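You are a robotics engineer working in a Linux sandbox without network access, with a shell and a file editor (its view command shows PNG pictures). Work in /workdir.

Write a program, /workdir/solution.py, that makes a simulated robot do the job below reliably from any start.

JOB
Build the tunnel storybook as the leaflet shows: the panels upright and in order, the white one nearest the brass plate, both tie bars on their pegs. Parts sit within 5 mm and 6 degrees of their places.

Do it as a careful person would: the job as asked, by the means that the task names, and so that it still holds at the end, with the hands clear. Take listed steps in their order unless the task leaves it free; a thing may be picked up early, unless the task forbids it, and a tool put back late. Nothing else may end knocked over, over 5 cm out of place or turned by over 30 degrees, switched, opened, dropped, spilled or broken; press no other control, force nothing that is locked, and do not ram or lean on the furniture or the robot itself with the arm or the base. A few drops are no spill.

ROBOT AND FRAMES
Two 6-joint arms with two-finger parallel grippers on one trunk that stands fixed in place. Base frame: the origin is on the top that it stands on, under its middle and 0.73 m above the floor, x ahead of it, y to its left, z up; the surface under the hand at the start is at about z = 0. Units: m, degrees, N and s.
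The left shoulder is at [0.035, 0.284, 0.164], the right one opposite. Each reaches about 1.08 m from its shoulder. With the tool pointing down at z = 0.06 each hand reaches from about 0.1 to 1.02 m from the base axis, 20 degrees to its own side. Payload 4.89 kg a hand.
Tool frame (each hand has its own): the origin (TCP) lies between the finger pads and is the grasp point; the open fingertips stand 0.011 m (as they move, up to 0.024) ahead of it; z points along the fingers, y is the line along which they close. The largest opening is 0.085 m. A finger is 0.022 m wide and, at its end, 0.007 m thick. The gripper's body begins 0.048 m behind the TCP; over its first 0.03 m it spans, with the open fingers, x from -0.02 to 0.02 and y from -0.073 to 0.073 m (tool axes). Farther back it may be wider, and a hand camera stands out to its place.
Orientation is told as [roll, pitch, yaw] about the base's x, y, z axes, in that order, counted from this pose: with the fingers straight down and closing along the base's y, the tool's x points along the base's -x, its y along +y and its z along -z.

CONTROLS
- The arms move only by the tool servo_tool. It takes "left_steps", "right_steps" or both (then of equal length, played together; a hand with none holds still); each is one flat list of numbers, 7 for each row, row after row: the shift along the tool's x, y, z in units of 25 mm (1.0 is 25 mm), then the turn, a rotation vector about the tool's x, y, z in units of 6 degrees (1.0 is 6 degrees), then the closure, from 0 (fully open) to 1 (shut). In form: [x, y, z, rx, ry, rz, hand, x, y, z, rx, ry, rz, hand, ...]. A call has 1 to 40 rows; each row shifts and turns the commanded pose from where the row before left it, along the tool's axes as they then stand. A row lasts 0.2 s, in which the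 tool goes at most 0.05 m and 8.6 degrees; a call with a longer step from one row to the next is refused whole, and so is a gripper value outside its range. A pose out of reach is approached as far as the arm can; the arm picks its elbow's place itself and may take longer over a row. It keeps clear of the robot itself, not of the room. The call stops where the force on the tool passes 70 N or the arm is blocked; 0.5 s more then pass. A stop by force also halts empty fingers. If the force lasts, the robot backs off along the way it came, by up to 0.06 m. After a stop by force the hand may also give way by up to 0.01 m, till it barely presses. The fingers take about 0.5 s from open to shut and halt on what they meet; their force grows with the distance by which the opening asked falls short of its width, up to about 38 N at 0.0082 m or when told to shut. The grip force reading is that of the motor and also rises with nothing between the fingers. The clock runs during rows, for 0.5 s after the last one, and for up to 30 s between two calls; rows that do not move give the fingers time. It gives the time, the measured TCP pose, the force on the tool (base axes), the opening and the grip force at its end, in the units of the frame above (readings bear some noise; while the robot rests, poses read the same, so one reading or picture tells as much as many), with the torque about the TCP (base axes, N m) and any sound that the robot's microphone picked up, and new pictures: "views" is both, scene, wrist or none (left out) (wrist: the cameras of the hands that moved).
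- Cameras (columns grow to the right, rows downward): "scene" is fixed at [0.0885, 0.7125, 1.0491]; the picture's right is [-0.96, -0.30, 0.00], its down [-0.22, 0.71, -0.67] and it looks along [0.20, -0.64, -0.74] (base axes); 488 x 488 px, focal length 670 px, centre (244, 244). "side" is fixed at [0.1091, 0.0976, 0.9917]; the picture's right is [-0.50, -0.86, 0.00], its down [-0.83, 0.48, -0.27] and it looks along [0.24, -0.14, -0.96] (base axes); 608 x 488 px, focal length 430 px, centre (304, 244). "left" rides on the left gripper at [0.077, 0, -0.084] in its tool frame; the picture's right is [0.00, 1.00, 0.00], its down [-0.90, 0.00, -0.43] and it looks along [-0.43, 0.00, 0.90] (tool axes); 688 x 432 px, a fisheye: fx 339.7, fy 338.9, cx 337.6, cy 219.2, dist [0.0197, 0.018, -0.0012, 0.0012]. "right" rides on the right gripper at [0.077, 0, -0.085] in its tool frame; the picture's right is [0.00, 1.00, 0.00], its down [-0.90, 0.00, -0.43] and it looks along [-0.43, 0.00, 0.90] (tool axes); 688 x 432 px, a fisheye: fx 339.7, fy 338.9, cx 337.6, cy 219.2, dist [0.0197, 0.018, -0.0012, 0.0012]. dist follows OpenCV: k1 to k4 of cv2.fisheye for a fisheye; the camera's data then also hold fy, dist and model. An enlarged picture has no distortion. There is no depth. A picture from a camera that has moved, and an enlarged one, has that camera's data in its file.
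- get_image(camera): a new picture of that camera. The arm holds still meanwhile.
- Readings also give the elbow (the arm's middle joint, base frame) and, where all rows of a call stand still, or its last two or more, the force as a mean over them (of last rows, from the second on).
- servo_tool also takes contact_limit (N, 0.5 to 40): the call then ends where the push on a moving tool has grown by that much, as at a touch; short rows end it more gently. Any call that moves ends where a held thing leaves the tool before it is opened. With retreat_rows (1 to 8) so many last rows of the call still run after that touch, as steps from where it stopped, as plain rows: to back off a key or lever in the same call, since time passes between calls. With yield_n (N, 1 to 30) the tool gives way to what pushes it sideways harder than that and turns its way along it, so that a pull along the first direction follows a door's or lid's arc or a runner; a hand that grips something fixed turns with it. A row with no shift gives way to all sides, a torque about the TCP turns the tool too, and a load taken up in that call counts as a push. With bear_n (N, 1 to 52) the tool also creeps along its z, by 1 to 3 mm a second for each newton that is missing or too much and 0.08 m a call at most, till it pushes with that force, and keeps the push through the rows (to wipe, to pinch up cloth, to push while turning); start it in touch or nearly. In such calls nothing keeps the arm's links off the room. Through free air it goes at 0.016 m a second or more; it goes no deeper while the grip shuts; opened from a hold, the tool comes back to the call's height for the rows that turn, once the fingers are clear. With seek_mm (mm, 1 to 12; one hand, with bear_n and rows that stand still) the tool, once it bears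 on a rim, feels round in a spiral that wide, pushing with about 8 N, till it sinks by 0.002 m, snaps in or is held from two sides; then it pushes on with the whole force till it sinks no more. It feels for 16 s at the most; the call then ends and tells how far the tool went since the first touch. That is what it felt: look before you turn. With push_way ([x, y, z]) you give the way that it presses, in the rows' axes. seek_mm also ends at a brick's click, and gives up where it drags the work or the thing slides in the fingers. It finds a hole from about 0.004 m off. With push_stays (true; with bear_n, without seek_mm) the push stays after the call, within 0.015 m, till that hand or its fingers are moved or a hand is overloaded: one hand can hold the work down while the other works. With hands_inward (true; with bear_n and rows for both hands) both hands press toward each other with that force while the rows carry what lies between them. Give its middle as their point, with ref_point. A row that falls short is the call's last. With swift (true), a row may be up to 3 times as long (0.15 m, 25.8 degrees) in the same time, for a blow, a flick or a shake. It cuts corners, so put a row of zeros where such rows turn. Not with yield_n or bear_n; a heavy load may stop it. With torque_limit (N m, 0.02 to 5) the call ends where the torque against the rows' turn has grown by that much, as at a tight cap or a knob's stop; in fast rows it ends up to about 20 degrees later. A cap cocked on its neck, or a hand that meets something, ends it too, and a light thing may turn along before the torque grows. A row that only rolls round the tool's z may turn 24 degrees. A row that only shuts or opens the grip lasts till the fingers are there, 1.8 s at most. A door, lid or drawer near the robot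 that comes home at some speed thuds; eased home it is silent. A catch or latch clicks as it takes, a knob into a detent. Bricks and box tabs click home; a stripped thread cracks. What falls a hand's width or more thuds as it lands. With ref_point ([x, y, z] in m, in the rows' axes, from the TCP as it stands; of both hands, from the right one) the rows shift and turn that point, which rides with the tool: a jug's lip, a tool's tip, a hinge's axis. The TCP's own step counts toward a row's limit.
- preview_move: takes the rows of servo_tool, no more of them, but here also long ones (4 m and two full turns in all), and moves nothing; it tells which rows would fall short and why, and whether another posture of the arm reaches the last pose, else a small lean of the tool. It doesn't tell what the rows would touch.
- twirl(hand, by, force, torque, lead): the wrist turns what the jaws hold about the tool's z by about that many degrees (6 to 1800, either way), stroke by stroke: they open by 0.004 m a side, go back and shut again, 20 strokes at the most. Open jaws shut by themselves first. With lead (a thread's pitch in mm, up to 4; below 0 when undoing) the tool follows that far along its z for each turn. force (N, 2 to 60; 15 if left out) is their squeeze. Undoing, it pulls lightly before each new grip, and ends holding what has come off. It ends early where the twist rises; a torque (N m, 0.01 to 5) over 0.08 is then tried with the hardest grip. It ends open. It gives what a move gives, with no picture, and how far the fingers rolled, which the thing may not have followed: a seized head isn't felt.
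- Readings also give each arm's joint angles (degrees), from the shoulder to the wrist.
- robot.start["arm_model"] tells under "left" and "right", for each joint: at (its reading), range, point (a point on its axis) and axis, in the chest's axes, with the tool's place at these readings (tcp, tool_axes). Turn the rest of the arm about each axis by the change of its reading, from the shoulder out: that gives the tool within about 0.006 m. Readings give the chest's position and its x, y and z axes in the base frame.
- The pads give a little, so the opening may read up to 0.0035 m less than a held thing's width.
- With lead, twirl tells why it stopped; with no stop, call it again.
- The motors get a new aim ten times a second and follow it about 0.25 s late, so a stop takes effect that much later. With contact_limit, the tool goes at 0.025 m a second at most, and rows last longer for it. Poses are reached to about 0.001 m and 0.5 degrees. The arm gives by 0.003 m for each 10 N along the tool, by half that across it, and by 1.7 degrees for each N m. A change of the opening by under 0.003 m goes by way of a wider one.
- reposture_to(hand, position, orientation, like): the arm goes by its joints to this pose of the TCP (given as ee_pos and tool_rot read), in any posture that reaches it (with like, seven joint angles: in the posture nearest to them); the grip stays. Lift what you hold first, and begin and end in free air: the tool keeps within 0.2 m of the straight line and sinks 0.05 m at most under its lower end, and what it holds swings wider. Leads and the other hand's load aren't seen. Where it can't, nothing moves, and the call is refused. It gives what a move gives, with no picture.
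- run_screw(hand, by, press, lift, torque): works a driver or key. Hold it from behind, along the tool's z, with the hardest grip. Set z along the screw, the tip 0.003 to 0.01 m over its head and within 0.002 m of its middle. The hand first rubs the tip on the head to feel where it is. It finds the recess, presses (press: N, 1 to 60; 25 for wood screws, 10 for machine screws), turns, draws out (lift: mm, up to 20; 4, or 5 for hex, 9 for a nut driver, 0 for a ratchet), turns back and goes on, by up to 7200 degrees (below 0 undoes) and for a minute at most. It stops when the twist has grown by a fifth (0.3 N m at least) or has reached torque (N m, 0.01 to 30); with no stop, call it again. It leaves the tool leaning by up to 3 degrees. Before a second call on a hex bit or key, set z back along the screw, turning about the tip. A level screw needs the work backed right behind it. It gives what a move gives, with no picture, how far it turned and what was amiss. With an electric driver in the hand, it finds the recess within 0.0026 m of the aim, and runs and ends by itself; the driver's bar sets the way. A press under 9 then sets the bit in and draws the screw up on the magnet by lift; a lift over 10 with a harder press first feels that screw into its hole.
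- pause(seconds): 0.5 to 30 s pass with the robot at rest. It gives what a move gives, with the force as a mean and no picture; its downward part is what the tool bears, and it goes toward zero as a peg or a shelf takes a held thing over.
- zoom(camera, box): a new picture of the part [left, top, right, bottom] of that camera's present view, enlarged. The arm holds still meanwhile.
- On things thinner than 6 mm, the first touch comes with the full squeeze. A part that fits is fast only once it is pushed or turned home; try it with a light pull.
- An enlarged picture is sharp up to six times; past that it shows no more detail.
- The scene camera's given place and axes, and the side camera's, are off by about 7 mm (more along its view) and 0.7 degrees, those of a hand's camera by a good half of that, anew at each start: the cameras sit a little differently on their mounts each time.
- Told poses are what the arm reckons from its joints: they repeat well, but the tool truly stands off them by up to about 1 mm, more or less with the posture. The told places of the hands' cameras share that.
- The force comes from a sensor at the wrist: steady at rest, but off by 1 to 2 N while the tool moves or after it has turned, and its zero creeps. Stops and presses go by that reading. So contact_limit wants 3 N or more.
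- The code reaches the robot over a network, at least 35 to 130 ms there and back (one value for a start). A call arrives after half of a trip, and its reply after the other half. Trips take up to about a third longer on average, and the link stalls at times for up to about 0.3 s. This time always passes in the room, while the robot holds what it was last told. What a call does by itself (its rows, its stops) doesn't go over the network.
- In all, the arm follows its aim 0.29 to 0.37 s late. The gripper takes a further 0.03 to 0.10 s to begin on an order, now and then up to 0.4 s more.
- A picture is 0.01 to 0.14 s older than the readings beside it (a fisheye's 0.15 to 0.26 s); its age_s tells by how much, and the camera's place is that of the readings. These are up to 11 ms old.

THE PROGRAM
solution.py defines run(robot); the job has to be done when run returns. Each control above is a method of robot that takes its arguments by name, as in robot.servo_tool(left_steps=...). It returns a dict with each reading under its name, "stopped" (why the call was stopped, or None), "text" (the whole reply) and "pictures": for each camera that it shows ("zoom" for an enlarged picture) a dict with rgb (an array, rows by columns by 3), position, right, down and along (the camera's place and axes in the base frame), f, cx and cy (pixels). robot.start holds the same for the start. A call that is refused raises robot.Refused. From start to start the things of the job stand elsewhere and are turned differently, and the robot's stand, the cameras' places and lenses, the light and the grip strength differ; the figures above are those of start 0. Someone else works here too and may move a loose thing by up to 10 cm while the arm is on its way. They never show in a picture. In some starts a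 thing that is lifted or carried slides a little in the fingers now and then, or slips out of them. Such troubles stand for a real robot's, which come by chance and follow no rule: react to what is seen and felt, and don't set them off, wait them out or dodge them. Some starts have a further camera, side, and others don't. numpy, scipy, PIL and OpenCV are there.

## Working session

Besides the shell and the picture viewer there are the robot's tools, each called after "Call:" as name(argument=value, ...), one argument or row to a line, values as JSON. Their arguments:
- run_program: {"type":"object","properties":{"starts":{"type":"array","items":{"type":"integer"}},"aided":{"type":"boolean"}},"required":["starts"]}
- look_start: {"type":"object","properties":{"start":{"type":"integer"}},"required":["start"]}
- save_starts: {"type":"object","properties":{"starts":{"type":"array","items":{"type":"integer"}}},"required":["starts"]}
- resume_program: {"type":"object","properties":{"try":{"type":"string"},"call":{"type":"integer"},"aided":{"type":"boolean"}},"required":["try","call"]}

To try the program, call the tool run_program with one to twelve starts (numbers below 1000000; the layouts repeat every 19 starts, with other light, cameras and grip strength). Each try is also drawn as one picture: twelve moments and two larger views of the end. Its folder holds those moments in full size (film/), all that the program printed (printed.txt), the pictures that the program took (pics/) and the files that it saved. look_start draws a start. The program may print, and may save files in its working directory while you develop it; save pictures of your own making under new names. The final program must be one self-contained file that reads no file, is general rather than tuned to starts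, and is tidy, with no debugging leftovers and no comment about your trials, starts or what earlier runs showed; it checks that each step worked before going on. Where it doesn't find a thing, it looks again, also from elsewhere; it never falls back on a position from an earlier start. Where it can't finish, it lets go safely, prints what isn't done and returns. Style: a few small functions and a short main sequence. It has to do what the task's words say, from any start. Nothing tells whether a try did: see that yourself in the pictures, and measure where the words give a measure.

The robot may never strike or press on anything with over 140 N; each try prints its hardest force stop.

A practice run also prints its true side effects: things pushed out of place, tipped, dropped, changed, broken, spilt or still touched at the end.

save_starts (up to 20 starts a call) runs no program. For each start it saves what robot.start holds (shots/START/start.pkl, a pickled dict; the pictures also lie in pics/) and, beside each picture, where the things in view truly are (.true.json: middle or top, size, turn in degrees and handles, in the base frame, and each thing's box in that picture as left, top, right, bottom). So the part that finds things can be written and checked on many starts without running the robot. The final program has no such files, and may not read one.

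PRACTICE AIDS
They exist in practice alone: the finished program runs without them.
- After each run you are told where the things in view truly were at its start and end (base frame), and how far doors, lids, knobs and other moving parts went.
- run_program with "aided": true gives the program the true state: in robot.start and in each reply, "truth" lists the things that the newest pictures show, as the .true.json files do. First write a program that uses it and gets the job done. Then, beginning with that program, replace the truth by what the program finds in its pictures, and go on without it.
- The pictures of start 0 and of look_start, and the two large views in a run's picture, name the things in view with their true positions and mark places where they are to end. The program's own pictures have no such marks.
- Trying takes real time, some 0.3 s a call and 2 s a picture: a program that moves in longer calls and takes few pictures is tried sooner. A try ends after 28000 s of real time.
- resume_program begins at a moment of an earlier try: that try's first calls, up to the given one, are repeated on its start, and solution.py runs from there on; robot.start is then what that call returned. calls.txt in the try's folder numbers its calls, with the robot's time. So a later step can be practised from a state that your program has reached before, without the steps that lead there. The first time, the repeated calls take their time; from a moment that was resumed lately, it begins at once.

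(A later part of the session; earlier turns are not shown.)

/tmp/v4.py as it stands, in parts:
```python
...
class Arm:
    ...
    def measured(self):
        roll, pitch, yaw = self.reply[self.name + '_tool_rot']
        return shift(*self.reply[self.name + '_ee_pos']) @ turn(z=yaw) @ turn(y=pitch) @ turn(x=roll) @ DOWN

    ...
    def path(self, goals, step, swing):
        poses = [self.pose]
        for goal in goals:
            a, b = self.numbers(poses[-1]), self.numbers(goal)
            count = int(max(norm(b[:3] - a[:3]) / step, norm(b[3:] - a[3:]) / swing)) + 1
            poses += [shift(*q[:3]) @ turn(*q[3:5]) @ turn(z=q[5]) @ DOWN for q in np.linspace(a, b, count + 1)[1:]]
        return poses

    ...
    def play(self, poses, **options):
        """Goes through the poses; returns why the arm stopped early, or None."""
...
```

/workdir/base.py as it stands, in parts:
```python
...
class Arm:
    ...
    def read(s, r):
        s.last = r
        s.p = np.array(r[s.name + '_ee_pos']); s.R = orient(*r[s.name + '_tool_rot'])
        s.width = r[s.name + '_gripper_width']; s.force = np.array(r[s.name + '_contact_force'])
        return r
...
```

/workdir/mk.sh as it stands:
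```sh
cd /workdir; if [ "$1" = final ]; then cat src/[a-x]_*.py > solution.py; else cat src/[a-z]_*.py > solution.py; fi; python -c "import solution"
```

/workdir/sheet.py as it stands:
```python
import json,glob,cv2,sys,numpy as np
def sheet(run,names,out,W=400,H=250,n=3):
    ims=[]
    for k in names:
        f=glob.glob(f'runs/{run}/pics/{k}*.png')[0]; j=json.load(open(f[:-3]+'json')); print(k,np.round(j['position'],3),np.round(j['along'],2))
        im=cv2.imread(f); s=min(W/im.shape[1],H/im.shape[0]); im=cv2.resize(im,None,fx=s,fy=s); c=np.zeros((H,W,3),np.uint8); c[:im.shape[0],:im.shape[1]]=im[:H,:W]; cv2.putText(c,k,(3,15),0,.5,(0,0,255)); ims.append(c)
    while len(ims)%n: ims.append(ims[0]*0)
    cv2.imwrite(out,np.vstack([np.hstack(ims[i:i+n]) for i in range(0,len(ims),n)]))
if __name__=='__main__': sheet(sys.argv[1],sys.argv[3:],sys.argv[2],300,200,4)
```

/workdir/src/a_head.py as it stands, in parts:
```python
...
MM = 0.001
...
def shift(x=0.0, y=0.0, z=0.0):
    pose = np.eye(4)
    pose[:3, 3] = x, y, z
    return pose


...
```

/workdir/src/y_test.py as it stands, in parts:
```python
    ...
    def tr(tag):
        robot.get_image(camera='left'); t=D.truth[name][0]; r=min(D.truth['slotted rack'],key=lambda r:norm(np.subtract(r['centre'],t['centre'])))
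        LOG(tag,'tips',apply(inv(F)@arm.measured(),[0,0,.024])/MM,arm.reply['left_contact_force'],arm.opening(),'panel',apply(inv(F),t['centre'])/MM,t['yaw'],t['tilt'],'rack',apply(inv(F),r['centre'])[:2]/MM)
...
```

```bash
cd /workdir && cat src/a_head.py src/b_vision.py src/c_arm.py
```

```text
"""Builds the tunnel storybook with the left arm, guided by its hand camera and its force sensor."""
import itertools
from collections import namedtuple

import cv2
import numpy as np
from numpy.linalg import inv, norm
from scipy.optimize import least_squares
from scipy.spatial.transform import Rotation

MM = 0.001


class Trouble(Exception):
    """A step did not work."""


# ---------------------------------------------------------------- poses (4 x 4 matrices; metres and degrees)

def shift(x=0.0, y=0.0, z=0.0):
    pose = np.eye(4)
    pose[:3, 3] = x, y, z
    return pose


def turn(x=0.0, y=0.0, z=0.0):
    pose = np.eye(4)
    pose[:3, :3] = cv2.Rodrigues(np.radians([x, y, z]))[0]
    return pose


def frame(position, axes):
    return shift(*position) @ turn(*turn_of(np.transpose(axes)))


def turn_of(pose):
    return Rotation.from_matrix(pose[:3, :3]).as_rotvec(degrees=True)


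def nudge(six):
    """A small change of pose: a shift in mm and a turn in degrees."""
    return shift(*np.multiply(six[:3], MM)) @ turn(*six[3:])


def difference(pose, other):
    """The nudge that leads from one pose to the other."""
    change = inv(pose) @ other
    return np.r_[change[:3, 3] / MM, turn_of(change)]


def apply(pose, points):
    return np.asarray(points) @ pose[:3, :3].T + pose[:3, 3]


def raised(pose, height):
    return shift(z=max(0, height - pose[2, 3])) @ pose


def level(pose):
    return shift(*pose[:3, 3]) @ turn(z=np.degrees(np.arctan2(pose[1, 0], pose[0, 0])))


def tool_at(x, y, z, pitch=0.0, yaw=0.0):
    return shift(x, y, z) @ turn(z=yaw) @ turn(y=pitch) @ DOWN


DOWN = turn(y=180)


# ---------------------------------------------------------------- the kit and the robot
# A part's frame lies in the middle of its top, with x along it, y to its front and z up.
# A shape is a list of convex pieces, each given by its corners (written in mm).

def block(xs, ys, zs):
    return np.array(list(itertools.product(xs, ys, zs)), float) * MM


def pleat(x):
    corners = np.vstack([block((x - 6.6, x + 6.6), [2.4], (-94, -6)), block((x - 4, x + 4), [2.4], [0]),
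                         block((x - 2.9, x + 2.9), [11.6], (-94, -6)), block((x - 1.6, x + 1.6), [10.6], [0])])
    return np.clip(corners, [-71 * MM, -1, -1], [71 * MM, 1, 1])


def ring(x, radius, z):
    return np.array([[x + radius * np.cos(a), radius * np.sin(a), z] for a in np.arange(10) * np.pi / 5]) * MM


def peg(x):
    return np.vstack([ring(x, 2.5, 0), ring(x, 2.5, 9), ring(x, 1, 14)])


def fingers(opening):
    """The fingers' shape in the tool's frame, at an opening in mm."""
    gap, back = opening / 2, 13 * (opening / 85) ** 3
    sections = [(11.5, gap, gap + 8, 12, 24), (11.5, gap, gap + 14, -20, 12), (20, gap + 2.5, gap + 27, -35, -20),
                (20, gap + 2.5, gap / 2 + 48, -50, -35), (20, gap / 2 + 5, gap / 4 + 64, -80, -50)]
    return [block((-x, x), (side * inner, side * outer), (root - back, tip - back))
            for side in (-1, 1) for x, inner, outer, root, tip in sections]


WRIST = [block((-45, 45), (-45, 45), (-160, -80)), block((45, 105), (-45, 45), (-130, -72))]
TRUNK = [block((-51, 51), (-51, 51), (0, 60)), block((-51, 75), (-27, 27), (60, 108)),
         block((-18, 18), (-18, 18), (108, 900))]
PLINTH_TOP = [block((-78, 78), (-78, 78), [0])]
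SLOTS = [block((-71.35, 71.35), (y - 2.47, y + 2.47), [0]) for y in (-63.25, 63.25)]
BRASS_PLATE = block(range(-71, -64, 2), range(-25, 26, 5), [0])

# In mm: the size; how high the top is where the part is laid out; where the fingertips go (y, z); the opening of the
# fingers as they come and as they let go; how far the part goes in; how much higher the hand may stop with it home.
Kind = namedtuple('Kind', 'shape length width height top grip opening release entry slack', defaults=[None] * 5)
PLINTH = Kind(PLINTH_TOP + SLOTS, 156, 156, 26, top=32)
SIDE = Kind([block((-71, 71), (-2.4, 2.4), (-112, 0)), block((-69.5, 69.5), (-1.4, 1.4), (-114, -112)),
             *map(pleat, (-67, *range(-51, 52, 17), 67)), peg(-65), peg(65)],
            142, 14, 114, top=119, grip=(4.6, -26), opening=38, release=26, entry=20, slack=4)
PANEL = Kind([np.vstack([block((-55.5, 55.5), (-1.15, 1.15), (-92, 0)),
                         block((-59.3, 59.3), (-1.15, 1.15), (-87, -5))]),
              block((-55.5, 55.5), (-1.15, 1.15), [0])],
             118, 2.3, 92, top=97, grip=(0, -22), opening=22, release=6, entry=94, slack=26)
BAR = Kind([block((-74, 74), (-7, 7), (-10, 0)), block((-74, 74), (-7, 7), [0]),
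            ring(-63.25, 3.3, 0), ring(63.25, 3.3, 0)],
           148, 14, 10, top=10, grip=(0, -9.5), opening=28, release=22, entry=14, slack=3.5)
BAR_ON_EDGE = [block((-74, 74), (-5, 5), (-10, 4)), block((-74, 74), (-5, 5), [4])]
LEAFLET = [block((-280, 280), (-100, 0), (0, 300))]  # from the middle of its foot, along its sloping face
LEAFLET_SLOPE = 27

LEAFLET_ORDER = ['orange', 'red', 'blue', 'pink', 'teal', 'yellow', 'green', 'white']  # back to front

# Each paint's hue as (log red/green, log blue/green), less that of the table.
HUES = {'orange': (0.4, -0.58), 'red': (0.83, 0.16), 'blue': (-0.36, 0.8), 'pink': (0.44, 0.5),
        'teal': (-0.78, 0.2), 'yellow': (0.0, -0.75), 'green': (-0.7, -0.19), 'white': (-0.1, 0.19),
        'black': (-0.16, 0.32)}


class Part:
    """A part of the kit: `place` is where it belongs in the plinth's frame, `pose` where it was last seen."""

    def __init__(self, name, kind, colour, place=None):
        self.name, self.kind, self.colour, self.place = name, kind, colour, place
        self.pose, self.guesses, self.built = None, [], False


def leaflet_parts():
    """The parts in the order of the leaflet's steps. The plinth's x points away from its brass plate."""
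    return ([Part(name + ' side', SIDE, 'black', nudge([0, y, 94, 0, 0, yaw]))
             for name, y, yaw in (('left', 63.25, 180), ('right', -63.25, 0))]
            + [Part(colour + ' panel', PANEL, colour, nudge([59.5 - 17 * groove, 0, 92, 0, 0, 90]))
               for groove, colour in enumerate(LEAFLET_ORDER)]
            + [Part(name + ' tie bar', BAR, 'brown', nudge([x, 0, 104, 0, 0, 90]))
               for name, x in (('back', 65), ('front', -65))])


# ---------------------------------------------------------------- pictures

def sample(image, pixels):
    """The image's values at an array of pixel positions."""
    at = pixels.reshape(len(pixels), -1, 2).astype(np.float32)
    values = cv2.remap(image, at, None, cv2.INTER_LINEAR, borderMode=cv2.BORDER_REPLICATE)
    return values.reshape(pixels.shape[:-1] + image.shape[2:])


def span(reach, step):
    return np.arange(-reach, reach + step / 2, step)


def ramp(value, zero, one):
    return np.clip((value - zero) / (one - zero), 0, 1)


def told_pose(data):
    return frame(data['position'], [data['right'], data['down'], data['along']])


def project(data, camera, points):
    """The pixels at which a camera with this lens data and this pose sees the points."""
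    local = apply(inv(camera), points)
    scale = 1 / np.maximum(local[..., 2:], MM)
    if data.get('model') == 'fisheye':
        radius = np.maximum(norm(local[..., :2], axis=-1, keepdims=True), 1e-9)
        angle = np.arctan2(radius, local[..., 2:])
        scale = angle * np.polyval([*data['dist'][::-1], 1], angle ** 2) / radius
    return local[..., :2] * scale * [data['f'], data.get('fy', data['f'])] + [data['cx'] - 0.5, data['cy'] - 0.5]


def hidden(viewpoint, points, things):
    """Which points lie behind a piece of these (shape, pose) pairs."""
    behind = np.zeros(points.shape[:-1], bool)
    for shape, pose in things:
        origin = apply(inv(pose), viewpoint)
        slopes = np.float32(1 / np.moveaxis(apply(inv(pose), points) - origin + 1e-12, -1, 0))
        for piece in shape:
            ends = np.float32([piece.min(axis=0), piece.max(axis=0)] - origin)
            first, second = (np.einsum('i,i...->i...', end, slopes) for end in ends)
            enter, leave = np.minimum(first, second).max(axis=0), np.maximum(first, second).min(axis=0)
            behind |= (enter < leave) & (enter > 0) & (enter < 0.995)
    return behind


def hue_and_light(rgb):
    logs = np.log(cv2.GaussianBlur(np.float32(rgb), (0, 0), 0.7) + 8)
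    return logs[..., ::2] - logs[..., 1:2], logs.mean(axis=2)


class Picture:
    """A picture with its camera's pose and what stands in its view; hue and light are relative to the table's."""

    def __init__(self, data, camera, table_hue, things):
        self.data, self.camera, self.things = data, camera, things
        hue, light = hue_and_light(data['rgb'])
        self.hue = hue - np.float32(table_hue)
        self.light = light - np.average(light, weights=(self.likeness('table') + 0.001) * np.exp(2 * light))
        self.tone = np.dstack([self.hue, 0.6 * self.light])

    def project(self, points):
        return project(self.data, self.camera, points)

    def shows(self, points):
        pixels = self.project(points)
        inside = np.all((pixels > 3) & (pixels < np.array(self.light.shape[::-1]) - 4), axis=-1)
        return inside & ~hidden(self.camera[:3, 3], points, self.things)

    def likeness(self, colour):
        """For each pixel, from 0 to 1, how much it looks like that colour."""
        strength = norm(self.hue, axis=2)
        if colour == 'table':
            return ramp(strength, 0.2, 0.1)
        if colour == 'brown':
            redness = self.hue @ np.float32([0.85, 0.53])
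            return ramp(redness, 0.02, 0.07) * ramp(redness, 0.3, 0.2) * ramp(strength, 0.45, 0.3)
        paint = np.float32(HUES[colour])
        along = self.hue @ paint / (paint @ paint)
        aside = self.hue @ np.float32([-paint[1], paint[0]]) / norm(paint)
        alike = ramp(along, 0.1, 0.6) * np.exp(-(aside / (0.05 + 0.15 * strength)) ** 2)
        if colour == 'white':
            alike *= ramp(self.light, -0.7, -0.3) * ramp(along, 2.2, 1.6)
        if colour == 'black':
            alike *= ramp(self.light, 0.1, -0.25) * ramp(along, 1.7, 1.3)
        return alike


# ---------------------------------------------------------------- finding things in a plan of the table

CELL = 2 * MM
PLAN = np.stack(np.meshgrid(np.arange(-0.04, 0.76, CELL), np.arange(-0.72, 0.44, CELL), [0.0], indexing='ij'),
                axis=-1)[:, :, 0]


def plan_view(pictures, colour, height):
    """Where the pictures agree that something of this colour lies at this height."""
    points = PLAN + [0, 0, height]
    total, count = 0, 0
    for picture in pictures:
        shown = picture.shows(points)
        total = total + shown * np.log(sample(picture.likeness(colour), picture.project(points)) + 0.1)
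        count = count + shown
    return np.float32((np.exp(total / np.maximum(count, 1)) - 0.1) * np.minimum(count / min(2, len(pictures)), 1))


def patch_mean(plan, length, width, yaw):
    """The plan's mean over a turned rectangle (sizes in mm) around each cell."""
    reach = int(np.hypot(length / 2, width / 2) * MM / CELL) + 2
    x, y = np.mgrid[-reach:reach + 1, -reach:reach + 1] * CELL / MM
    cos, sin = np.cos(np.radians(yaw)), np.sin(np.radians(yaw))
    kernel = (ramp(abs(x * cos + y * sin), length / 2 + 1, length / 2 - 1)
              * ramp(abs(y * cos - x * sin), width / 2 + 1, width / 2 - 1))
    return cv2.filter2D(plan, -1, np.float32(kernel / kernel.sum()), borderType=cv2.BORDER_CONSTANT)


def find_patches(plan, allowed, length, width):
    """The poses of the three rectangles that stand out most in the allowed part of the plan, best first."""
    score, heading = np.zeros_like(plan), np.zeros_like(plan)
    share = length * width / ((length + 24) * (width + 24))
    for yaw in range(0, 180, 3):
        inner, outer = patch_mean(plan, length, width, yaw), patch_mean(plan, length + 24, width + 24, yaw)
        contrast = allowed * (inner - outer) / (1 - share)
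        heading[contrast > score] = yaw
        score = np.maximum(score, contrast)
    poses = []
    while len(poses) < 3 and score.max() > 0.07:
        cell = np.unravel_index(score.argmax(), score.shape)
        poses.append(shift(*PLAN[cell]) @ turn(z=heading[cell]))
        local = apply(inv(poses[-1]), PLAN)[..., :2] / MM
        score[np.all(abs(local) < [length * 0.8, width / 2 + 14], axis=-1)] = 0
    return poses


# ---------------------------------------------------------------- fitting a shape's outline to a picture

def outline(picture, shape, pose):
    """Points on the shape's visible outline and marks, in its frame, and their outward directions in the picture."""
    rows, covered = [], np.zeros(picture.light.shape, np.uint8)
    for piece in shape:
        pixels = picture.project(apply(pose, piece))
        hull = cv2.convexHull(np.float32(pixels), returnPoints=False)[:, 0]
        solid = np.ptp(piece[:, 2]) > 0
        if solid:
            cv2.fillConvexPoly(covered, np.int32(np.clip(pixels[hull], -1e5, 1e5) * 16), 1, shift=4)
        for a, b in zip(hull, np.roll(hull, -1)):
            (right, down), length = pixels[b] - pixels[a], norm(pixels[b] - pixels[a])
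            rows += [[*point, down / length, -right / length, solid]
                     for point in np.linspace(piece[a], piece[b], int(1.6 * np.sqrt(length)))[1:-1]]
    points, normals, solid = np.split(np.reshape(rows, (-1, 6)), [3, 5], axis=1)
    outside = picture.project(apply(pose, points)) + 2.5 * normals
    keep = picture.shows(apply(pose, points)) & (sample(covered, outside) * solid[:, 0] == 0)
    if keep.sum() < 15:
        raise Trouble('the camera has no view of it')
    return points[keep], normals[keep]


def nearest_edges(picture, pixels, normals, reach):
    """The clearest edge within `reach` pixels across each outline point, and a weight for its contrast."""
    steps = np.arange(-reach - 1, reach + 1.1, 0.25)
    lines = pixels[:, None] + normals[:, None] * steps[:, None]
    tangents = normals[:, None, ::-1] * [1, -1]
    profile = np.mean([sample(picture.tone, lines + tangents * k) for k in (-1.5, 0, 1.5)], axis=0)
    contrast = norm(profile[:, 8:] - profile[:, :-8], axis=2)
    best = (contrast * (1 - 0.3 * (steps[4:-4] / reach) ** 2)).argmax(axis=1)
    weights = ramp(contrast[np.arange(len(best)), best], 0.02, 0.08)
    return pixels + normals * steps[4:-4][best, None], weights


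def rough_fit(picture, shape, pose, colour, ranges, steps):
    """Searches ever more finely for the pose with the colour inside its outline and contrast across it."""
    points, normals = outline(picture, shape, pose)
    layers = np.float32(np.dstack([picture.tone, picture.likeness(colour)]))
    pixels_per_mm = picture.data['f'] * MM / norm(apply(pose, points) - picture.camera[:3, 3], axis=1, keepdims=True)

    def score(nudges, margin):
        poses = np.array([pose @ nudge(six) for six in nudges])
        pixels = picture.project(points @ poses[:, :3, :3].transpose(0, 2, 1) + poses[:, None, :3, 3])
        change = sample(layers, pixels - margin * normals) - sample(layers, pixels + margin * normals)
        return (ramp(norm(change[..., :3], axis=2), 0.03, 0.25) + change[..., 3]).mean(axis=1) / 2

    nudges = np.array(list(itertools.product(*map(span, ranges, steps))))
    around = np.array(list(itertools.product(*map(span, np.minimum(ranges, steps), steps))))
    for scale in (1, 0.5, 0.25):
        margin = np.maximum(2, scale * pixels_per_mm)
        scores = np.concatenate([score(some, margin) for some in np.array_split(nudges, len(nudges) // 1000 + 1)])
        order = np.argsort(0.002 * norm(nudges, axis=1) - scores)
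        best, nudges = nudges[order[0]], np.unique(np.vstack(nudges[order[:30], None] + around * scale / 2), axis=0)
    return pose @ nudge(best), scores[order[0]]


def fine_fit(picture, shape, pose, leeway):
    """The pose that lays the outline on the picture's edges, and the share of the outline that has an edge."""
    six = np.zeros(6)
    for reach in (7, 4, 2.5):
        points, normals = outline(picture, shape, pose @ nudge(six * leeway))

        def place(values):
            return picture.project(apply(pose @ nudge(values * leeway), points))

        def misses(values):
            return ((place(values) - edges) * normals).sum(axis=1)

        edges, weights = nearest_edges(picture, place(six), normals, reach)
        six = least_squares(lambda values: np.r_[weights * np.tanh(misses(values) * 3 / reach), values], six).x
    return pose @ nudge(six * leeway), np.mean(weights * (abs(misses(six)) < 1.2))


# ---------------------------------------------------------------- the arm and its camera

class Arm:
    """Moves one arm. Rows are relative, so `pose` keeps track of the pose that was last commanded."""

    def __init__(self, robot, name):
        self.robot, self.name, self.reply, self.closure = robot, name, robot.start, 0.0
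        self.root = np.add(robot.start['arm_model'][name]['point'][0], robot.start['chest position'])
        self.pose = self.measured()

    def measured(self):
        roll, pitch, yaw = self.reply[self.name + '_tool_rot']
        return shift(*self.reply[self.name + '_ee_pos']) @ turn(z=yaw) @ turn(y=pitch) @ turn(x=roll) @ DOWN

    def opening(self):
        return self.reply[self.name + '_gripper_width'] / MM

    def holds(self):
        return self.closure == 1 and self.opening() > 1

    def posture(self, pose):
        """The first joint's angle, how far the arm stretches and how far the last joint turns."""
        wrist, offset = apply(pose, [0, 0, -0.242]) - self.root, np.copysign(0.134, self.root[1])
        bearing = np.arctan2(wrist[1], wrist[0]) + np.arcsin(np.clip(offset / norm(wrist[:2]), -1, 1))
        across = np.array([-np.sin(bearing), np.cos(bearing), 0])
        link = np.cross(pose[:3, 2], across)
        link /= norm(link)
        twist = np.arccos(np.clip(-pose[:3, 0] @ link, -1, 1))
        return np.degrees(bearing), norm(wrist - 0.1 * link + offset * across), np.degrees(twist)

    def numbers(self, pose):
        """Position, lean and yaw, with the yaw counted so that no path crosses the last joint's stop."""
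        axis = np.cross([0, 0, -1], pose[:3, 2])
        lean = axis * np.degrees(np.arctan2(norm(axis), -pose[2, 2])) / max(norm(axis), 1e-9)
        yaw, bearing = turn_of(turn(*-lean) @ pose @ DOWN)[2], self.posture(pose)[0]
        return np.r_[pose[:3, 3], lean[:2], (yaw - bearing + 180) % 360 - 180 + bearing]

    def path(self, goals, step, swing):
        poses = [self.pose]
        for goal in goals:
            a, b = self.numbers(poses[-1]), self.numbers(goal)
            count = int(max(norm(b[:3] - a[:3]) / step, norm(b[3:] - a[3:]) / swing)) + 1
            poses += [shift(*q[:3]) @ turn(*q[3:5]) @ turn(z=q[5]) @ DOWN for q in np.linspace(a, b, count + 1)[1:]]
        return poses

    def rows(self, poses):
        rows = [[*difference(a, b) / [25, 25, 25, 6, 6, 6], self.closure] for a, b in zip(poses, poses[1:])]
        return {self.name + '_steps': np.ravel(rows).tolist()}

    def reaches(self, *goals):
        if any(stretch > 0.805 or twist > 168 for _, stretch, twist in map(self.posture, goals)):
            return False
        return 'every row is in reach' in self.robot.preview_move(**self.rows(self.path(goals, 0.15, 30)))['text']

    def play(self, poses, **options):
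        """Goes through the poses; returns why the arm stopped early, or None."""
        for first in range(0, len(poses) - 1, 40):
            self.reply = self.robot.servo_tool(**self.rows(poses[first:first + 41]), **options)
            if self.reply['stopped']:
                break
        self.pose = self.measured() if self.reply['stopped'] else poses[-1]
        return self.reply['stopped']

    def move(self, *goals, opening=None, step=0.04):
        if opening is not None:
            self.closure = 1 - opening / 85
        if self.play(self.path([*goals, goals[-1], goals[-1]], step, 7.5)):
            raise Trouble(self.reply['stopped'])
        miss = difference(self.pose, self.measured())
        self.pose = self.pose @ nudge(miss * (1 if norm(miss) > 2.5 else 0.25))

    def touch(self, goal, force):
        """Creeps to the goal; returns whether something stopped the hand on the way."""
        return bool(self.play(self.path([goal], 0.0025, 3), contact_limit=force))

    def feel_round(self):
        """Bears down lightly and circles; returns whether what the hand holds sank in, and goes back if it did not."""
        start = self.measured()
        self.play([self.pose] * 3, bear_n=4, seek_mm=5, push_way=(-self.pose[2, :3]).tolist())
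        self.pose = self.measured()
        depth = start[2, 3] - self.pose[2, 3]
        if depth < 6 * MM:
            self.move(shift(z=-depth) @ start)
        return depth >= 6 * MM

    def open_to(self, opening):
        self.move(self.pose, opening=opening)


class Eye:
    """The hand's camera; `fix` corrects its told pose."""

    def __init__(self, robot, arm):
        self.robot, self.arm, self.lens = robot, arm, robot.start['pictures'][arm.name]
        self.mount = inv(arm.pose) @ told_pose(self.lens)
        self.fix, self.table_hue = np.eye(4), None

    def develop(self, data, things):
        if self.table_hue is None:
            table = project(data, told_pose(data), PLAN[100:280:3, 200:460:3])
            self.table_hue = np.median(sample(hue_and_light(data['rgb'])[0], table), axis=(0, 1))
        tool = told_pose(data) @ inv(self.mount)
        return Picture(data, told_pose(data) @ self.fix, self.table_hue,
                       [(fingers(self.arm.opening() - 3), tool), *things])

    def tool_in(self, picture):
        return picture.camera @ inv(self.mount @ self.fix)

    def wide(self):
        return self.develop(self.robot.get_image(camera=self.arm.name)['pictures'][self.arm.name], [])

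    def close_up(self, points, things=()):
        pixels = project(self.lens, self.arm.pose @ self.mount @ self.fix, points)
        box = np.clip([pixels.min(axis=0) - 35, pixels.max(axis=0) + 35], 0, self.lens['rgb'].shape[1::-1])
        reply = self.robot.zoom(camera=self.arm.name, box=box.astype(int).ravel().tolist())
        return self.develop(reply['pictures']['zoom'], things)

    def aimed_at(self, point, distance, pitch, yaw):
        """The tool's pose from which the camera sees the point just above the fingertips."""
        return tool_at(*point, pitch, yaw) @ shift(*-apply(self.mount, [0, -0.15 * distance, distance]))
```

```bash
cd /workdir && cat src/d_job.py src/e_build.py src/f_main.py
```

```text
# ---------------------------------------------------------------- finding the plinth and the parts

OVERVIEWS = [(0.44, 0.15, 0.40, 15), (0.30, 0.02, 0.36, 5), (0.34, -0.12, 0.36, 28), (0.30, -0.25, 0.32, 10),
             (0.48, -0.12, 0.33, 15)]  # x, y, z, pitch
CLEAR_HEIGHT = 0.165  # what is carried passes over the book and the racks at this height


class Job:
    """The arm, its camera and what is known of the table."""

    def __init__(self, robot):
        self.arm, self.other_arm = Arm(robot, 'left'), Arm(robot, 'right')
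        self.eye = Eye(robot, self.arm)
        self.plinth, self.parts = Part('plinth', PLINTH, 'brown'), leaflet_parts()
        self.leaflet, self.pictures = None, []

    def goal(self, part):
        return self.plinth.pose @ part.place

    def around(self, part):
        """The (shape, pose) pairs of all known things but this part."""
        others = [other for other in [self.plinth, *self.parts] if other is not part and other.pose is not None]
        return ([(LEAFLET, self.leaflet)] + [([piece], np.eye(4)) for piece in TRUNK]
                + [(other.kind.shape, other.pose) for other in others])


def make_room(job):
    job.arm.move(raised(job.arm.pose, 0.40), tool_at(*OVERVIEWS[0]))
    job.other_arm.move(raised(job.other_arm.pose, 0.42), tool_at(0.42, -0.22, 0.6), tool_at(0.18, -0.115, 0.69, 0, 20))


def overview(job, yaw=0):
    pictures = []
    job.arm.open_to(85)
    for view in OVERVIEWS:
        if job.arm.reaches(tool_at(*view) @ turn(z=yaw)):
            job.arm.move(tool_at(*view) @ turn(z=yaw))
            pictures.append(job.eye.wide())
    return pictures


def footprint(part, margin):
    local = apply(inv(part.pose), PLAN)[..., :2] / MM
    return np.all(abs(local) < np.divide([part.kind.length, part.kind.width], 2) + margin, axis=-1)


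def candidates(job, part, pictures):
    """Where the overview suggests that the part is, likeliest first, with its front toward the robot."""
    kind, allowed = part.kind, True
    plan = plan_view(pictures, part.colour, (kind.top - min(kind.height / 5, 5)) * MM)
    if part is not job.plinth:
        before_leaflet = apply(inv(job.leaflet), PLAN)[..., 1] > 0.01
        allowed = before_leaflet & footprint(job.plinth, 305) & ~footprint(job.plinth, 12)
    for other in job.parts:
        if other is not part and other.pose is not None:
            if other.colour == part.colour:
                plan *= ~footprint(other, 8)
            elif kind is BAR:
                allowed &= ~footprint(other, 25)
    poses = find_patches(plan, allowed, kind.length, max(kind.width, 4))
    return [raised(pose, kind.top * MM) for pose in poses]


def fit_plinth(picture, pose):
    pose, _ = rough_fit(picture, PLINTH_TOP, pose, 'brown', [15, 15, 0, 0, 0, 4], [1.5, 1.5, 1, 1, 1, 1])
    pose = max((pose @ turn(z=yaw) for yaw in (0, 90, 180, 270)),
               key=lambda turned: sample(picture.light, picture.project(apply(turned, BRASS_PLATE))).mean())
    pose, _ = rough_fit(picture, PLINTH.shape, pose, 'brown', [6, 6, 9, 0, 0, 1], [1.5, 1.5, 3, 1, 1, 1])
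    return fine_fit(picture, PLINTH.shape, pose, [5, 5, 5, 2, 2, 2])


def calibrate(job, guess):
    """Fits the camera's mounting error and the plinth's pose to views of the plinth from several sides."""
    eye, sights = job.eye, []
    for pitch, yaw, aside in ((25, 0, 50), (20, 80, 40), (0, 80, -40), (0, 0, -50), (0, 0, 50), (0, -90, 50),
                              (0, -90, -50), (25, -90, -40)):
        job.arm.move(eye.aimed_at(guess[:3, 3], 0.27, pitch, yaw) @ shift(y=aside * MM))
        picture = eye.close_up(apply(guess, PLINTH_TOP[0]))
        pose, share = fit_plinth(picture, guess)
        if share > 0.5:
            sights.append((picture.camera, inv(picture.camera) @ pose))
            guess = shift(*pose[:2, 3], guess[2, 3]) @ turn(z=turn_of(pose)[2])

    def unpack(values):
        return nudge(values[:6]), guess @ nudge([*values[6:9], 0, 0, values[9]])

    def misses(values):
        fix, plinth = unpack(values)
        seen = [difference(plinth, camera @ fix @ pose) / [0.3, 0.3, 0.4, 0.25, 0.25, 0.1] for camera, pose in sights]
        return np.r_[np.ravel(seen), values / [4, 4, 4, 0.4, 0.4, 0.4, 20, 20, 1, 5]]

    if len(sights) >= 6:
        eye.fix, job.plinth.pose = unpack(least_squares(misses, np.zeros(10), loss='soft_l1').x)


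def find_leaflet(job, pictures):
    """The leaflet's foot is the long straight edge behind the plinth at which the table's colour ends."""
    table = plan_view(pictures, 'table', 0)
    offset = PLAN - job.plinth.pose[:3, 3]
    behind = (offset[..., 0] > 0.1) & (abs(offset[..., 1]) < 0.25)
    feet = find_patches(np.roll(table, 2, axis=0) - np.roll(table, -2, axis=0), behind, 420, 6)
    return feet[0] @ turn(x=LEAFLET_SLOPE) if feet else None


def find_parts(job, pictures):
    job.pictures = pictures
    loose = [part for part in job.parts if not part.built]
    for part in loose:
        part.pose = None
    for part in loose:
        part.guesses = candidates(job, part, pictures)
        part.pose = part.guesses[0] if part.guesses else None


def survey(job):
    """Finds the plinth, the leaflet and the parts, looking again with the hand turned if need be."""
    for yaw in (0, 45, -45):
        pictures = overview(job, yaw)
        for guess in candidates(job, job.plinth, pictures)[:1]:
            calibrate(job, guess)
        for picture in pictures:
            picture.camera = told_pose(picture.data) @ job.eye.fix
        if job.plinth.pose is not None:
            job.leaflet = find_leaflet(job, pictures)
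        if job.leaflet is not None:
            return find_parts(job, pictures)
    raise Trouble('the plinth and the leaflet were not found')


def free_spot(job, bar):
    """A pose for the bar on the bare table, with room all round it."""
    free = ramp(plan_view(job.pictures, 'table', 0), 0.2, 0.5)
    for arm, distance in ((job.arm, 0.26), (job.other_arm, 0.12)):
        free *= norm(PLAN[..., :2] - arm.root[:2], axis=-1) > distance
    for other in [job.plinth, *job.parts]:
        if other is not bar and other.pose is not None:
            free *= ~footprint(other, 5 if other.kind is BAR else 35)
    room = np.array([2 * patch_mean(free, BAR.length + 12, BAR.width + 44, yaw)
                     + patch_mean(free, BAR.length + 40, BAR.width + 80, yaw) for yaw in range(0, 180, 15)])
    best, *cell = np.unravel_index(np.argmax(room - 0.1 * norm(PLAN - [0.2, 0, 0], axis=-1)), room.shape)
    return shift(*PLAN[tuple(cell)][:2], BAR.top * MM) @ turn(z=15 * best)


# ---------------------------------------------------------------- choosing a grip

def grips(arm, part, pose):
    """The tool's poses in a part's frame by which it may be held, each with its awkwardness, plainest first."""
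    options, kind, heading = [], part.kind, arm.numbers(arm.pose)[5]
    for x, lean, yaw in itertools.product(span(51, 17), span(24, 8), (0, 180)):
        if abs(x) < kind.length / 2 - 22:
            tips = nudge([x, kind.grip[0], kind.grip[1] + 0.19 * abs(lean), 0, lean, 0])
            grip = tips @ nudge([0, 0, 24, 0, 0, yaw]) @ DOWN
            swing = abs(arm.numbers(pose @ grip)[5] - heading)
            facing = (part.place @ grip)[0, 0]  # errors cancel if the hand faces as when it measured the plinth
            options.append((abs(x) / 17 + abs(lean) / 10 + swing / 400 + facing / 2, grip))
    return sorted(options, key=lambda option: option[0])


def filled(shape):
    """Points that fill the shape's pieces, at most 8 mm apart."""
    return np.vstack([block(*(np.linspace(low, high, int((high - low) / 8) + 2)
                              for low, high in zip(piece.min(axis=0) / MM, piece.max(axis=0) / MM)))
                      for piece in shape])


def meets(points, things, margin):
    """Whether any point lies in or under one of these (shape, pose) pairs."""
    for shape, pose in things:
        local, corners = apply(inv(pose), points), np.vstack(shape)
        if np.any(np.all(local < corners.max(axis=0) + margin, axis=1)
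                  & np.all(local[:, :2] > corners.min(axis=0)[:2] - margin, axis=1)):
            return True
    return False


def upright(part):
    """The part's pose when stood straight; drawn out at a lean, it would wedge in its slot and lift the rack."""
    pivot = shift(z=-SIDE.height * MM if part.kind is SIDE else 0)  # of a thin panel only the top is seen well
    return level(part.pose @ pivot) @ inv(pivot)


def carried(kind, pose):
    return raised(pose, CLEAR_HEIGHT + max(kind.height, 40) * MM)


def drawn_clear(job, kind, pose):
    """A pose just above this one from which the part can rise without catching on the trunk or an arm's base."""
    pose = shift(z=8 * MM) @ pose
    for centre, radius in (([0, 0], 0.085), (job.arm.root[:2], 0.125), (job.other_arm.root[:2], 0.125)):
        away = min(apply(pose, block(span(kind.length / 2, 4), [0], [0]))[:, :2] - centre, key=norm)
        if kind is BAR and norm(away) < radius:
            pose = shift(*away * (radius / norm(away) - 1)) @ pose
    return pose


def choose_grip(job, part, goal):
    """The plainest grip that leaves room round the hand and lets the arm reach all the way."""
    kind, hand = part.kind, filled(fingers(part.kind.opening) + WRIST)
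    way = [carried(kind, part.pose), part.pose, carried(kind, drawn_clear(job, kind, part.pose)),
           carried(kind, goal), goal]
    options = itertools.product(grips(job.arm, part, part.pose), (10, 5, 2, -1))
    for (_, grip), room in sorted(options, key=lambda option: option[0][0] - option[1] / 4):
        if (not meets(apply(part.pose @ grip, hand), job.around(part), room * MM)
                and job.arm.reaches(*(pose @ grip for pose in way))):
            return grip
    raise Trouble(f'the hand cannot get at the {part.name}')


# ---------------------------------------------------------------- looking at one part

def recognise(picture, part, shape, pose):
    """The part's pose in a picture that shows it standing near this pose, or None."""
    roll, least = (0, 1.2) if part.kind is BAR else (3, 1.1)
    if part.kind is BAR:  # with one end hidden, its middle may be far from where it seemed to be
        pose, _ = rough_fit(picture, shape, pose, part.colour, [72, 14, 0, 0, 0, 6], [3, 2, 1, 1, 1, 1.5])
    pose, score = rough_fit(picture, shape, pose, part.colour, [18, 14, 0, roll, 0, 6], [3, 1, 1, 3, 1, 1])
    pose, share = fine_fit(picture, shape, pose, [3, 3, 0.1, roll / 3, 0, 2])
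    top = picture.project(apply(pose, block(span(48, 4), [0], [0])))
    colours = LEAFLET_ORDER if part.kind is PANEL else [part.colour]
    colour = max(colours, key=lambda name: sample(picture.likeness(name), top).mean())
    return pose if colour == part.colour and score + share > least else None


def inspect(job, part, pose):
    """The part's pose from one or two close looks at where it should be, or None."""
    aim = level(pose) @ shift(y=0.035 if part.kind is PANEL else 0)  # a panel is seen a little from its front
    views = (raised(aim @ turn(*turn_of(grip)) @ shift(-0.02, 0, -0.135), CLEAR_HEIGHT + 0.02)
             for _, grip in grips(job.arm, part, aim))
    hand = filled(fingers(85) + WRIST)
    views = (view for view in views if not meets(apply(view, hand), job.around(part), 0) and job.arm.reaches(view))
    shapes = [BAR.shape, BAR_ON_EDGE] if pose[2, 3] < BAR.width * MM else [part.kind.shape]
    for view in itertools.islice(views, 2):
        job.arm.move(view, opening=85)
        picture = job.eye.close_up(apply(pose, np.vstack(part.kind.shape)), job.around(part))
        for shape in shapes:
            seen = recognise(picture, part, shape, level(pose))
            if seen is not None:
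                return seen
    return None


def guesses(job, part):
    """Where the part was last seen or left, then where new overviews suggest that it is."""
    if part.pose is not None:
        yield part.pose
    for yaw in (0, 90):
        find_parts(job, overview(job, yaw))
        yield from part.guesses


def locate(job, part):
    for guess in guesses(job, part):
        pose = inspect(job, part, guess)
        if pose is not None:
            return pose
    raise Trouble(f'the {part.name} was not found')


def held_pose(job, part, expected):
    """The held part's pose in the tool's frame, for it may have slid between the pads."""
    kind = part.kind
    if kind is PANEL:  # seen edge-on it cannot be measured, but its grooves guide it
        return expected
    job.arm.move(job.arm.pose @ expected @ shift(x=np.copysign(0.03, expected[0, 0])) @ inv(expected))
    picture = job.eye.close_up(apply(job.arm.pose @ expected, np.vstack(kind.shape)))
    start = job.eye.tool_in(picture) @ expected
    pose, score = rough_fit(picture, kind.shape, start, part.colour,
                            [6, 1.5, -kind.grip[1], 0, 0, 0], [1.5, 0.75, 2, 1, 1, 1])
    pose, share = fine_fit(picture, kind.shape, pose, [2, 0.5, 2, 0.2, 0.2, 0.3])
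    if score < 0.4 or share < 0.5:
        raise Trouble('it does not sit squarely in the fingers')
    return expected @ nudge(difference(start, pose) * [1, 0, 1, 0, 0, 0])


# ---------------------------------------------------------------- moving one part

def tip_over(arm):
    """With one rising fingertip, rolls the bar between the open fingers from its narrow side onto its broad one."""
    for aside, up in ((8, 8), (28, 8)):
        arm.touch(shift(z=up * MM) @ arm.pose @ shift(y=aside * MM), 6)


def pick(job, part, grip):
    arm, kind, tool = job.arm, part.kind, part.pose @ grip
    arm.move(raised(tool, arm.pose[2, 3] - 0.02), raised(tool, CLEAR_HEIGHT), opening=kind.opening)
    arm.touch(tool, 6)
    if arm.measured()[2, 3] > tool[2, 3] + 3 * MM:
        raise Trouble('the fingers met something on their way')
    arm.open_to(0)
    width = arm.opening()
    if abs(width - kind.width) > 1.2:
        arm.open_to(max(kind.opening, width + 5))
        if kind is BAR and abs(width - BAR.height) < 1.2:
            tip_over(arm)
        raise Trouble(f'the fingers closed to {width:.0f} mm instead of {kind.width:.0f}')
    clear = drawn_clear(job, kind, part.pose)
    arm.move(clear @ grip, carried(kind, clear) @ grip, step=0.025)


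def lower(arm, seat):
    """Lowers the held part until it bears; returns how many mm the tool has stopped above the seat."""
    if not arm.touch(shift(z=seat[2, 3] - 10 * MM - arm.pose[2, 3]) @ arm.pose, 6):
        raise Trouble('nothing bears it at its place')
    if not arm.holds():
        raise Trouble('it slipped out of the fingers')
    return (arm.measured()[2, 3] - seat[2, 3]) / MM


def put(job, part, grip, goal):
    arm, kind, above = job.arm, part.kind, carried(part.kind, goal)
    for _ in range(1 if kind is PANEL else 3):
        arm.move(above @ grip)
        part.pose, held = goal, held_pose(job, part, inv(grip))
        seat = goal @ inv(held)
        arm.move(above @ inv(held), shift(z=(kind.entry + 22) * MM) @ seat)
        gap = lower(arm, seat)
        if kind is not PANEL and gap > 0.6 * kind.entry and arm.feel_round():
            gap = lower(arm, seat)
        if gap < kind.slack:
            return arm.open_to(kind.release)
        arm.move(raised(arm.pose, (above @ grip)[2, 3]), step=0.02)
    raise Trouble('it does not go in')


def put_back(job, part, grip, origin):
    """Sets the held part down where it came from, to be gripped afresh."""
    arm, above = job.arm, carried(part.kind, drawn_clear(job, part.kind, origin)) @ grip
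    arm.move(raised(arm.pose, above[2, 3]), above, step=0.025)
    for _ in range(4):
        arm.touch(shift(z=-above[2, 3]) @ above, 4)
        gap = arm.measured()[2, 3] - (origin @ grip)[2, 3]
        if part.kind is BAR or not arm.holds() or gap < 8 * MM or arm.feel_round():
            break
    arm.open_to(part.kind.release)
    part.pose = shift(*(above @ inv(grip) - origin)[:2, 3]) @ origin


def sits(pose, goal):
    miss = min((difference(goal, pose @ turn(z=yaw)) for yaw in (0, 180)), key=norm)
    return norm(miss[:3]) < 4 and norm(miss[3:]) < 3


def bring(job, part, goal):
    """Looks at the part and moves it, over again until it is seen to sit at the goal."""
    for attempt in itertools.count():
        part.pose = locate(job, part)
        if sits(part.pose, goal):
            return
        if attempt == 5:
            raise Trouble(f'five tries did not bring the {part.name} to its place')
        origin = part.pose = upright(part)
        grip = choose_grip(job, part, goal)
        try:
            pick(job, part, grip)
            put(job, part, grip, goal)
        except Trouble as trouble:
            print(f'{part.name}: {trouble}')
            if job.arm.holds():
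                put_back(job, part, grip, origin)
        job.arm.move(raised(job.arm.pose, CLEAR_HEIGHT + 0.025), step=0.02)


def set_bars_aside(job):
    """Moves a bar to a free spot if the finished book would stand in the hand's way."""
    book = [(part.kind.shape, job.goal(part)) for part in job.parts]
    for bar in job.parts:
        if bar.kind is BAR and bar.pose is not None:
            if meets(apply(bar.pose @ DOWN, filled(fingers(BAR.opening))), book, 12 * MM):
                bring(job, bar, free_spot(job, bar))


# ---------------------------------------------------------------- the job

def let_go(arm):
    """Sets down whatever the hand still holds and lifts the hand clear."""
    if arm.holds():
        arm.touch(shift(z=-arm.pose[2, 3]) @ arm.pose, 5)
        arm.open_to(arm.opening() + 6)
    arm.move(raised(arm.pose, 0.32))


def run(robot):
    job = Job(robot)
    try:
        try:
            make_room(job)
            survey(job)
            set_bars_aside(job)
            for part in job.parts:
                bring(job, part, job.goal(part))
                part.built = True
        finally:
            let_go(job.arm)
    except (Trouble, robot.Refused) as trouble:
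        print('Stopped:', trouble)
    missing = [part.name for part in job.parts if not part.built]
    print('Not in place: ' + ', '.join(missing) if missing else 'The storybook is built.')
```

```bash
cd /workdir && cat src/z_debug.py | head -120; cat y_keep.txt; cat runs/057_start100/printed.txt | cut -c1-260; ls runs/057_start100 runs/057_start100/pics | head -50
```

```text
# ---- development only
import pickle, time, traceback
np.set_printoptions(precision=1, suppress=True, linewidth=200)
class D: f=None; truth={}; pics=[]; rec=[]; t=0; job=None; n=0
def LOG(*a): print(*a, file=D.f, flush=True)
def note(r):
    D.t=r.get('t',D.t); by={}
    for t in r.get('truth') or []:
        if 'centre' in t and any(w in t['name'] for w in('painted','pleated','tie bar','plinth','slotted','storybook')): by.setdefault(t['name'],[]).append(t)
    for n,ts in by.items():
        old=D.truth.get(n,[]); k=2 if any(w in n for w in('pleated','tie bar','slotted')) else 1
        if len(ts)<k:
            old=[o for o in old if norm(np.subtract(o['centre'],ts[0]['centre']))>0.004]
            old.sort(key=lambda o:-norm(np.subtract(o['centre'],ts[0]['centre']))); ts=ts+old[:1]
        if len(D.truth.get(n,[]))==k and D.job and D.job.arm.closure<1:
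            for t in ts:
                if min(norm(np.subtract(o['centre'],t['centre'])) for o in D.truth[n])>0.008: LOG('  MOVED',D.n,n,[o['centre'] for o in D.truth[n]],'->',t['centre'],t['yaw'],t.get('tilt'))
        if 'slotted' in n and D.job and len(D.truth.get(n,[]))==2:
            for t in ts:
                dd=min((np.subtract(t['centre'],o['centre']) for o in D.truth[n]),key=norm)
                if norm(dd)>0.004: LOG('  RACK',D.n,dd[:2]/MM)
        D.truth[n]=ts
class Spy:
    def __init__(s,r): s.r=r; s.start=r.start; s.Refused=r.Refused; note(r.start)
    def __getattr__(s,n):
        def call(**k):
            r=getattr(s.r,n)(**k); D.n+=1; note(r)
            for p in (r.get('pictures') or {}).values(): p['call']=D.n; p['truth']=r.get('truth')
            if r.get('stopped') and 'changed by as much' not in r['stopped'] and 'it sank' not in r['stopped']: LOG('   STOP',D.n,r['stopped'])
            for l in r['text'].split('\n'):
                if any(w in l for w in('sound','heard','thud','click')): LOG('   SOUND',D.n,l[:200])
            return r
        return call
def true_of(part,pose):
    key={id(SIDE):'pleated',id(BAR):'tie bar',id(PLINTH):'plinth'}.get(id(part.kind),part.colour+' painted')
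    ts=[t for n,v in D.truth.items() if key in n for t in v]
    if not ts or pose is None: return None
    c=apply(pose,np.array({id(SIDE):[0,4.55,-50],id(BAR):[0,0,-5],id(PLINTH):[0,0,-13]}.get(id(part.kind),[0,0,-46]))*MM)
    t=min(ts,key=lambda t:norm(c-t['centre'])); yaw=np.degrees(np.arctan2(pose[1,0],pose[0,0]))
    return np.r_[(c-t['centre'])@pose[:3,:3]/MM,(yaw-t['yaw']+45)%90-45,t['tilt']]
def wrap(name,after):
    f=globals()[name]
    def g(*a,**k):
        try: r=f(*a,**k)
        except Trouble as e: LOG('  !',D.n,name,e); raise
        after(r,*a); return r
    globals()[name]=g
def pic_id(p):
    if not hasattr(p,'i'):
        p.i=p.data['call']; pickle.dump((p.data,p.camera,D.job.eye.table_hue,p.things),open('p%d.pkl'%p.i,'wb'))
    return p.i
def _rough(r,p,shape,pose,col,*trials): D.rec.append(('rough',pic_id(p),shape,pose,col,trials,r)); LOG('     rough',pic_id(p),col,'%.2f'%r[1],difference(pose,r[0]))
def _fine(r,p,shape,pose,lee): D.rec.append(('fine',pic_id(p),shape,pose,lee,r)); LOG('     fine ',pic_id(p),'%.2f'%r[1],difference(pose,r[0]))
def _cand(r,job,part,pics): D.rec.append(('cand',[pic_id(p) for p in pics])); LOG('  cand',part.name,*[true_of(part,p) for p in r])
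wrap('rough_fit',_rough); wrap('fine_fit',_fine); wrap('candidates',_cand)
wrap('calibrate',lambda r,job,g:LOG(' calib',difference(np.eye(4),job.eye.fix),true_of(job.plinth,job.plinth.pose),'hue %.2f %.2f'%tuple(job.eye.table_hue)))
wrap('choose_grip',lambda r,job,part,goal:LOG('  grip',np.r_[apply(r,[0,0,.024])[0]/MM,np.degrees(np.arcsin(r[0,2])),np.sign(r[0,0])]))
wrap('inspect',lambda r,job,part,*a:LOG('  seen',D.n,true_of(part,r)))
wrap('held_pose',lambda r,job,part,e:LOG('  held',D.n,difference(e,r)[[0,2,4]],'err',true_of(part,job.arm.measured()@r)))
_touch=Arm.touch
def touch(s,g,f):
    r=_touch(s,g,f); (r or s.closure==1) and LOG('  touch',int(r),'%.1f'%((s.measured()-g)[2,3]/MM)); return r
Arm.touch=touch
_play=Arm.play
def play(s,p,**k):
    r=_play(s,p,**k)
    if s.closure==1 and D.part:
        e=true_of(D.part,s.measured()@inv(D.grip))
        if e is not None and norm(e-D.e)>3.2: LOG('  SLID',D.n,-e,'w',s.opening(),'z %.3f'%s.pose[2,3]); D.e=e
    if 'seek_mm' in k: LOG('  SEEK',s.reply['text'].split('first touch')[-1][:30])
    return r
Arm.play=play; D.part=None
_pick=pick
def pick(job,part,grip): D.part,D.grip,D.e=part,grip,np.zeros(5); return _pick(job,part,grip)
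_bring=bring
def bring(job,part,goal): LOG('#',D.n,part.name); return _bring(job,part,goal)
wrap('pick',lambda *a:0); wrap('put',lambda *a:0)
def verdict(job):
    if not D.truth: return
    P=D.truth['dark wooden plinth'][0]; P=shift(*P['centre'][:2],.032); bad=[]; worst=0
    for part in job.parts:
        e=true_of(part,P@part.place); worst=max(worst,norm(e[:3]))
        if norm(e[:3])>3.5 or max(abs(e[3:]))>3: bad.append((part.name,e))
    LOG('VERDICT','BAD' if bad else 'OK','%.1f'%worst,bad)
#MORE
_Job=Job
def Job(robot): D.job=_Job(robot); return D.job
_run=run
def run(robot):
    D.f=open('o.txt','w'); t0=time.time()
    try: _run(Spy(robot))
    except Exception: LOG(traceback.format_exc()); raise
    finally:
        LOG('END calls',D.n,'t',D.t,'real %d'%(time.time()-t0),'cpu %d'%time.process_time())
        if D.job: pickle.dump((D.rec,D.job.eye.fix,D.job.plinth.pose,D.truth,D.job.eye.mount),open('rec.pkl','wb'))
_run0=run
def run(robot):
    _run0(robot)
    if not all(p.built for p in D.job.parts): LOG('TROUBLE',pic_id(D.job.eye.wide()))
    verdict(D.job)
runs/057_start100:
calls.txt
film
film.png
o.txt
pics
printed.txt
rec.pkl
solution.py

runs/057_start100/pics:
179_left.json
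179_left.png
181_left.json
181_left.png
182_left.json
182_left.png
185_left.json
185_left.png
187_left.json
187_left.png
190_left.json
190_left.png
192_left.json
192_left.png
195_left.json
195_left.png
197_left.json
197_left.png
199_left.json
199_left.png
201_left.json
201_left.png
204_left.json
204_left.png
206_left.json
206_left.png
```

```bash
cd /workdir && cat runs/057_start100/o.txt | cut -c1-220; python sheet.py 057_start100 a.png 182 185 187 190 2>&1 | tail -1
```

```text
calib tips [  0.   -0.  213.1] [-0.6, 0.1, 0.0] 85.1 panel [-1.2 49.1 21. ] -88.0 90 rack [-0.6 37. ]
  touch 1 6.8
touch tips [-1.5 15.  21.8] [0.7, -0.3, 0.7] 0.0 panel [-1.2 49.1 21. ] -88.0 90 rack [-0.6 37. ]
fwd tips [-1.3 23.2 21.7] [-0.4, 1.1, 5.9] 0.0 panel [-1.  54.1 21. ] -88.0 90 rack [-0.6 37. ]
back tips [-1.1 15.9 21.8] [-1.7, -0.2, 3.6] 0.0 panel [-1.2 50.1 21. ] -88.0 90 rack [-0.6 37. ]
up tips [-1.4 15.6 74.4] [0.2, 0.0, -0.7] 0.0 panel [-1.2 50.1 21. ] -88.0 90 rack [-0.6 37. ]
behind tips [-1.5 72.1 25.9] [0.1, -0.1, -0.1] 49.599999999999994 panel [-1.2 50.1 21. ] -88.0 90 rack [-0.6 37. ]
arc tips [-1.1 54.2 43. ] [-0.7, 0.0, -0.2] 49.599999999999994 panel [-1.2 50.1 21. ] -88.0 90 rack [-0.6 37. ]
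arc tips [-1.4 30.5 63.8] [-0.5, -0.1, 0.0] 49.599999999999994 panel [-1.2 50.1 21. ] -88.0 90 rack [-0.6 37. ]
arc tips [-1.3  7.4 73.1] [-0.2, -0.1, -0.8] 49.599999999999994 panel [-1.2 50.1 21. ] -88.0 90 rack [-0.6 37. ]
shut tips [-1.3  7.5 73. ] [-0.8, -0.3, -0.6] 0.0 panel [-1.2 50.1 21. ] -88.0 90 rack [-0.6 37. ]
lift tips [ -1.5   7.8 105.9] [-0.1, -0.3, -0.5] 0.0 panel [-1.2 50.1 21. ] -88.0 90 rack [-0.6 37. ]
END calls 26 t 366.1 real 58 cpu 0
190 [0.35  0.224 0.131] [ 0.01 -0.43 -0.9 ]
```

View /workdir/runs/057_start100/pics/182_left.png

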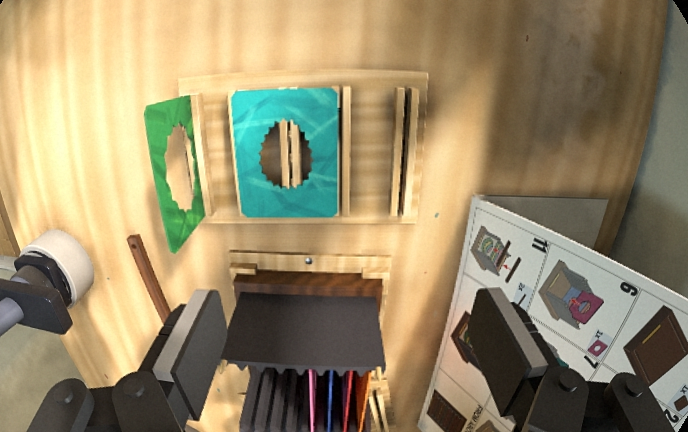

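```bash
cd /workdir && python - <<'E'
s=open('y_flat.txt').read()
s=s.replace("""arm.play(arm.path([shift(*F[:3,1]*(12-u)*MM)@arm.pose]*9,.002,3),bear_n=4); arm.pose=arm.measured(); tr('fwd')""",
"""arm.play(arm.path([shift(*F[:3,1]*(17-u)*MM)@arm.pose]*12,.002,3),bear_n=5); arm.pose=arm.measured(); tr('fwd')""")
open('y_flat.txt','w').write(s)
E
cp y_flat.txt src/y_test.py; sh mk.sh
```

```text
(no output)
```

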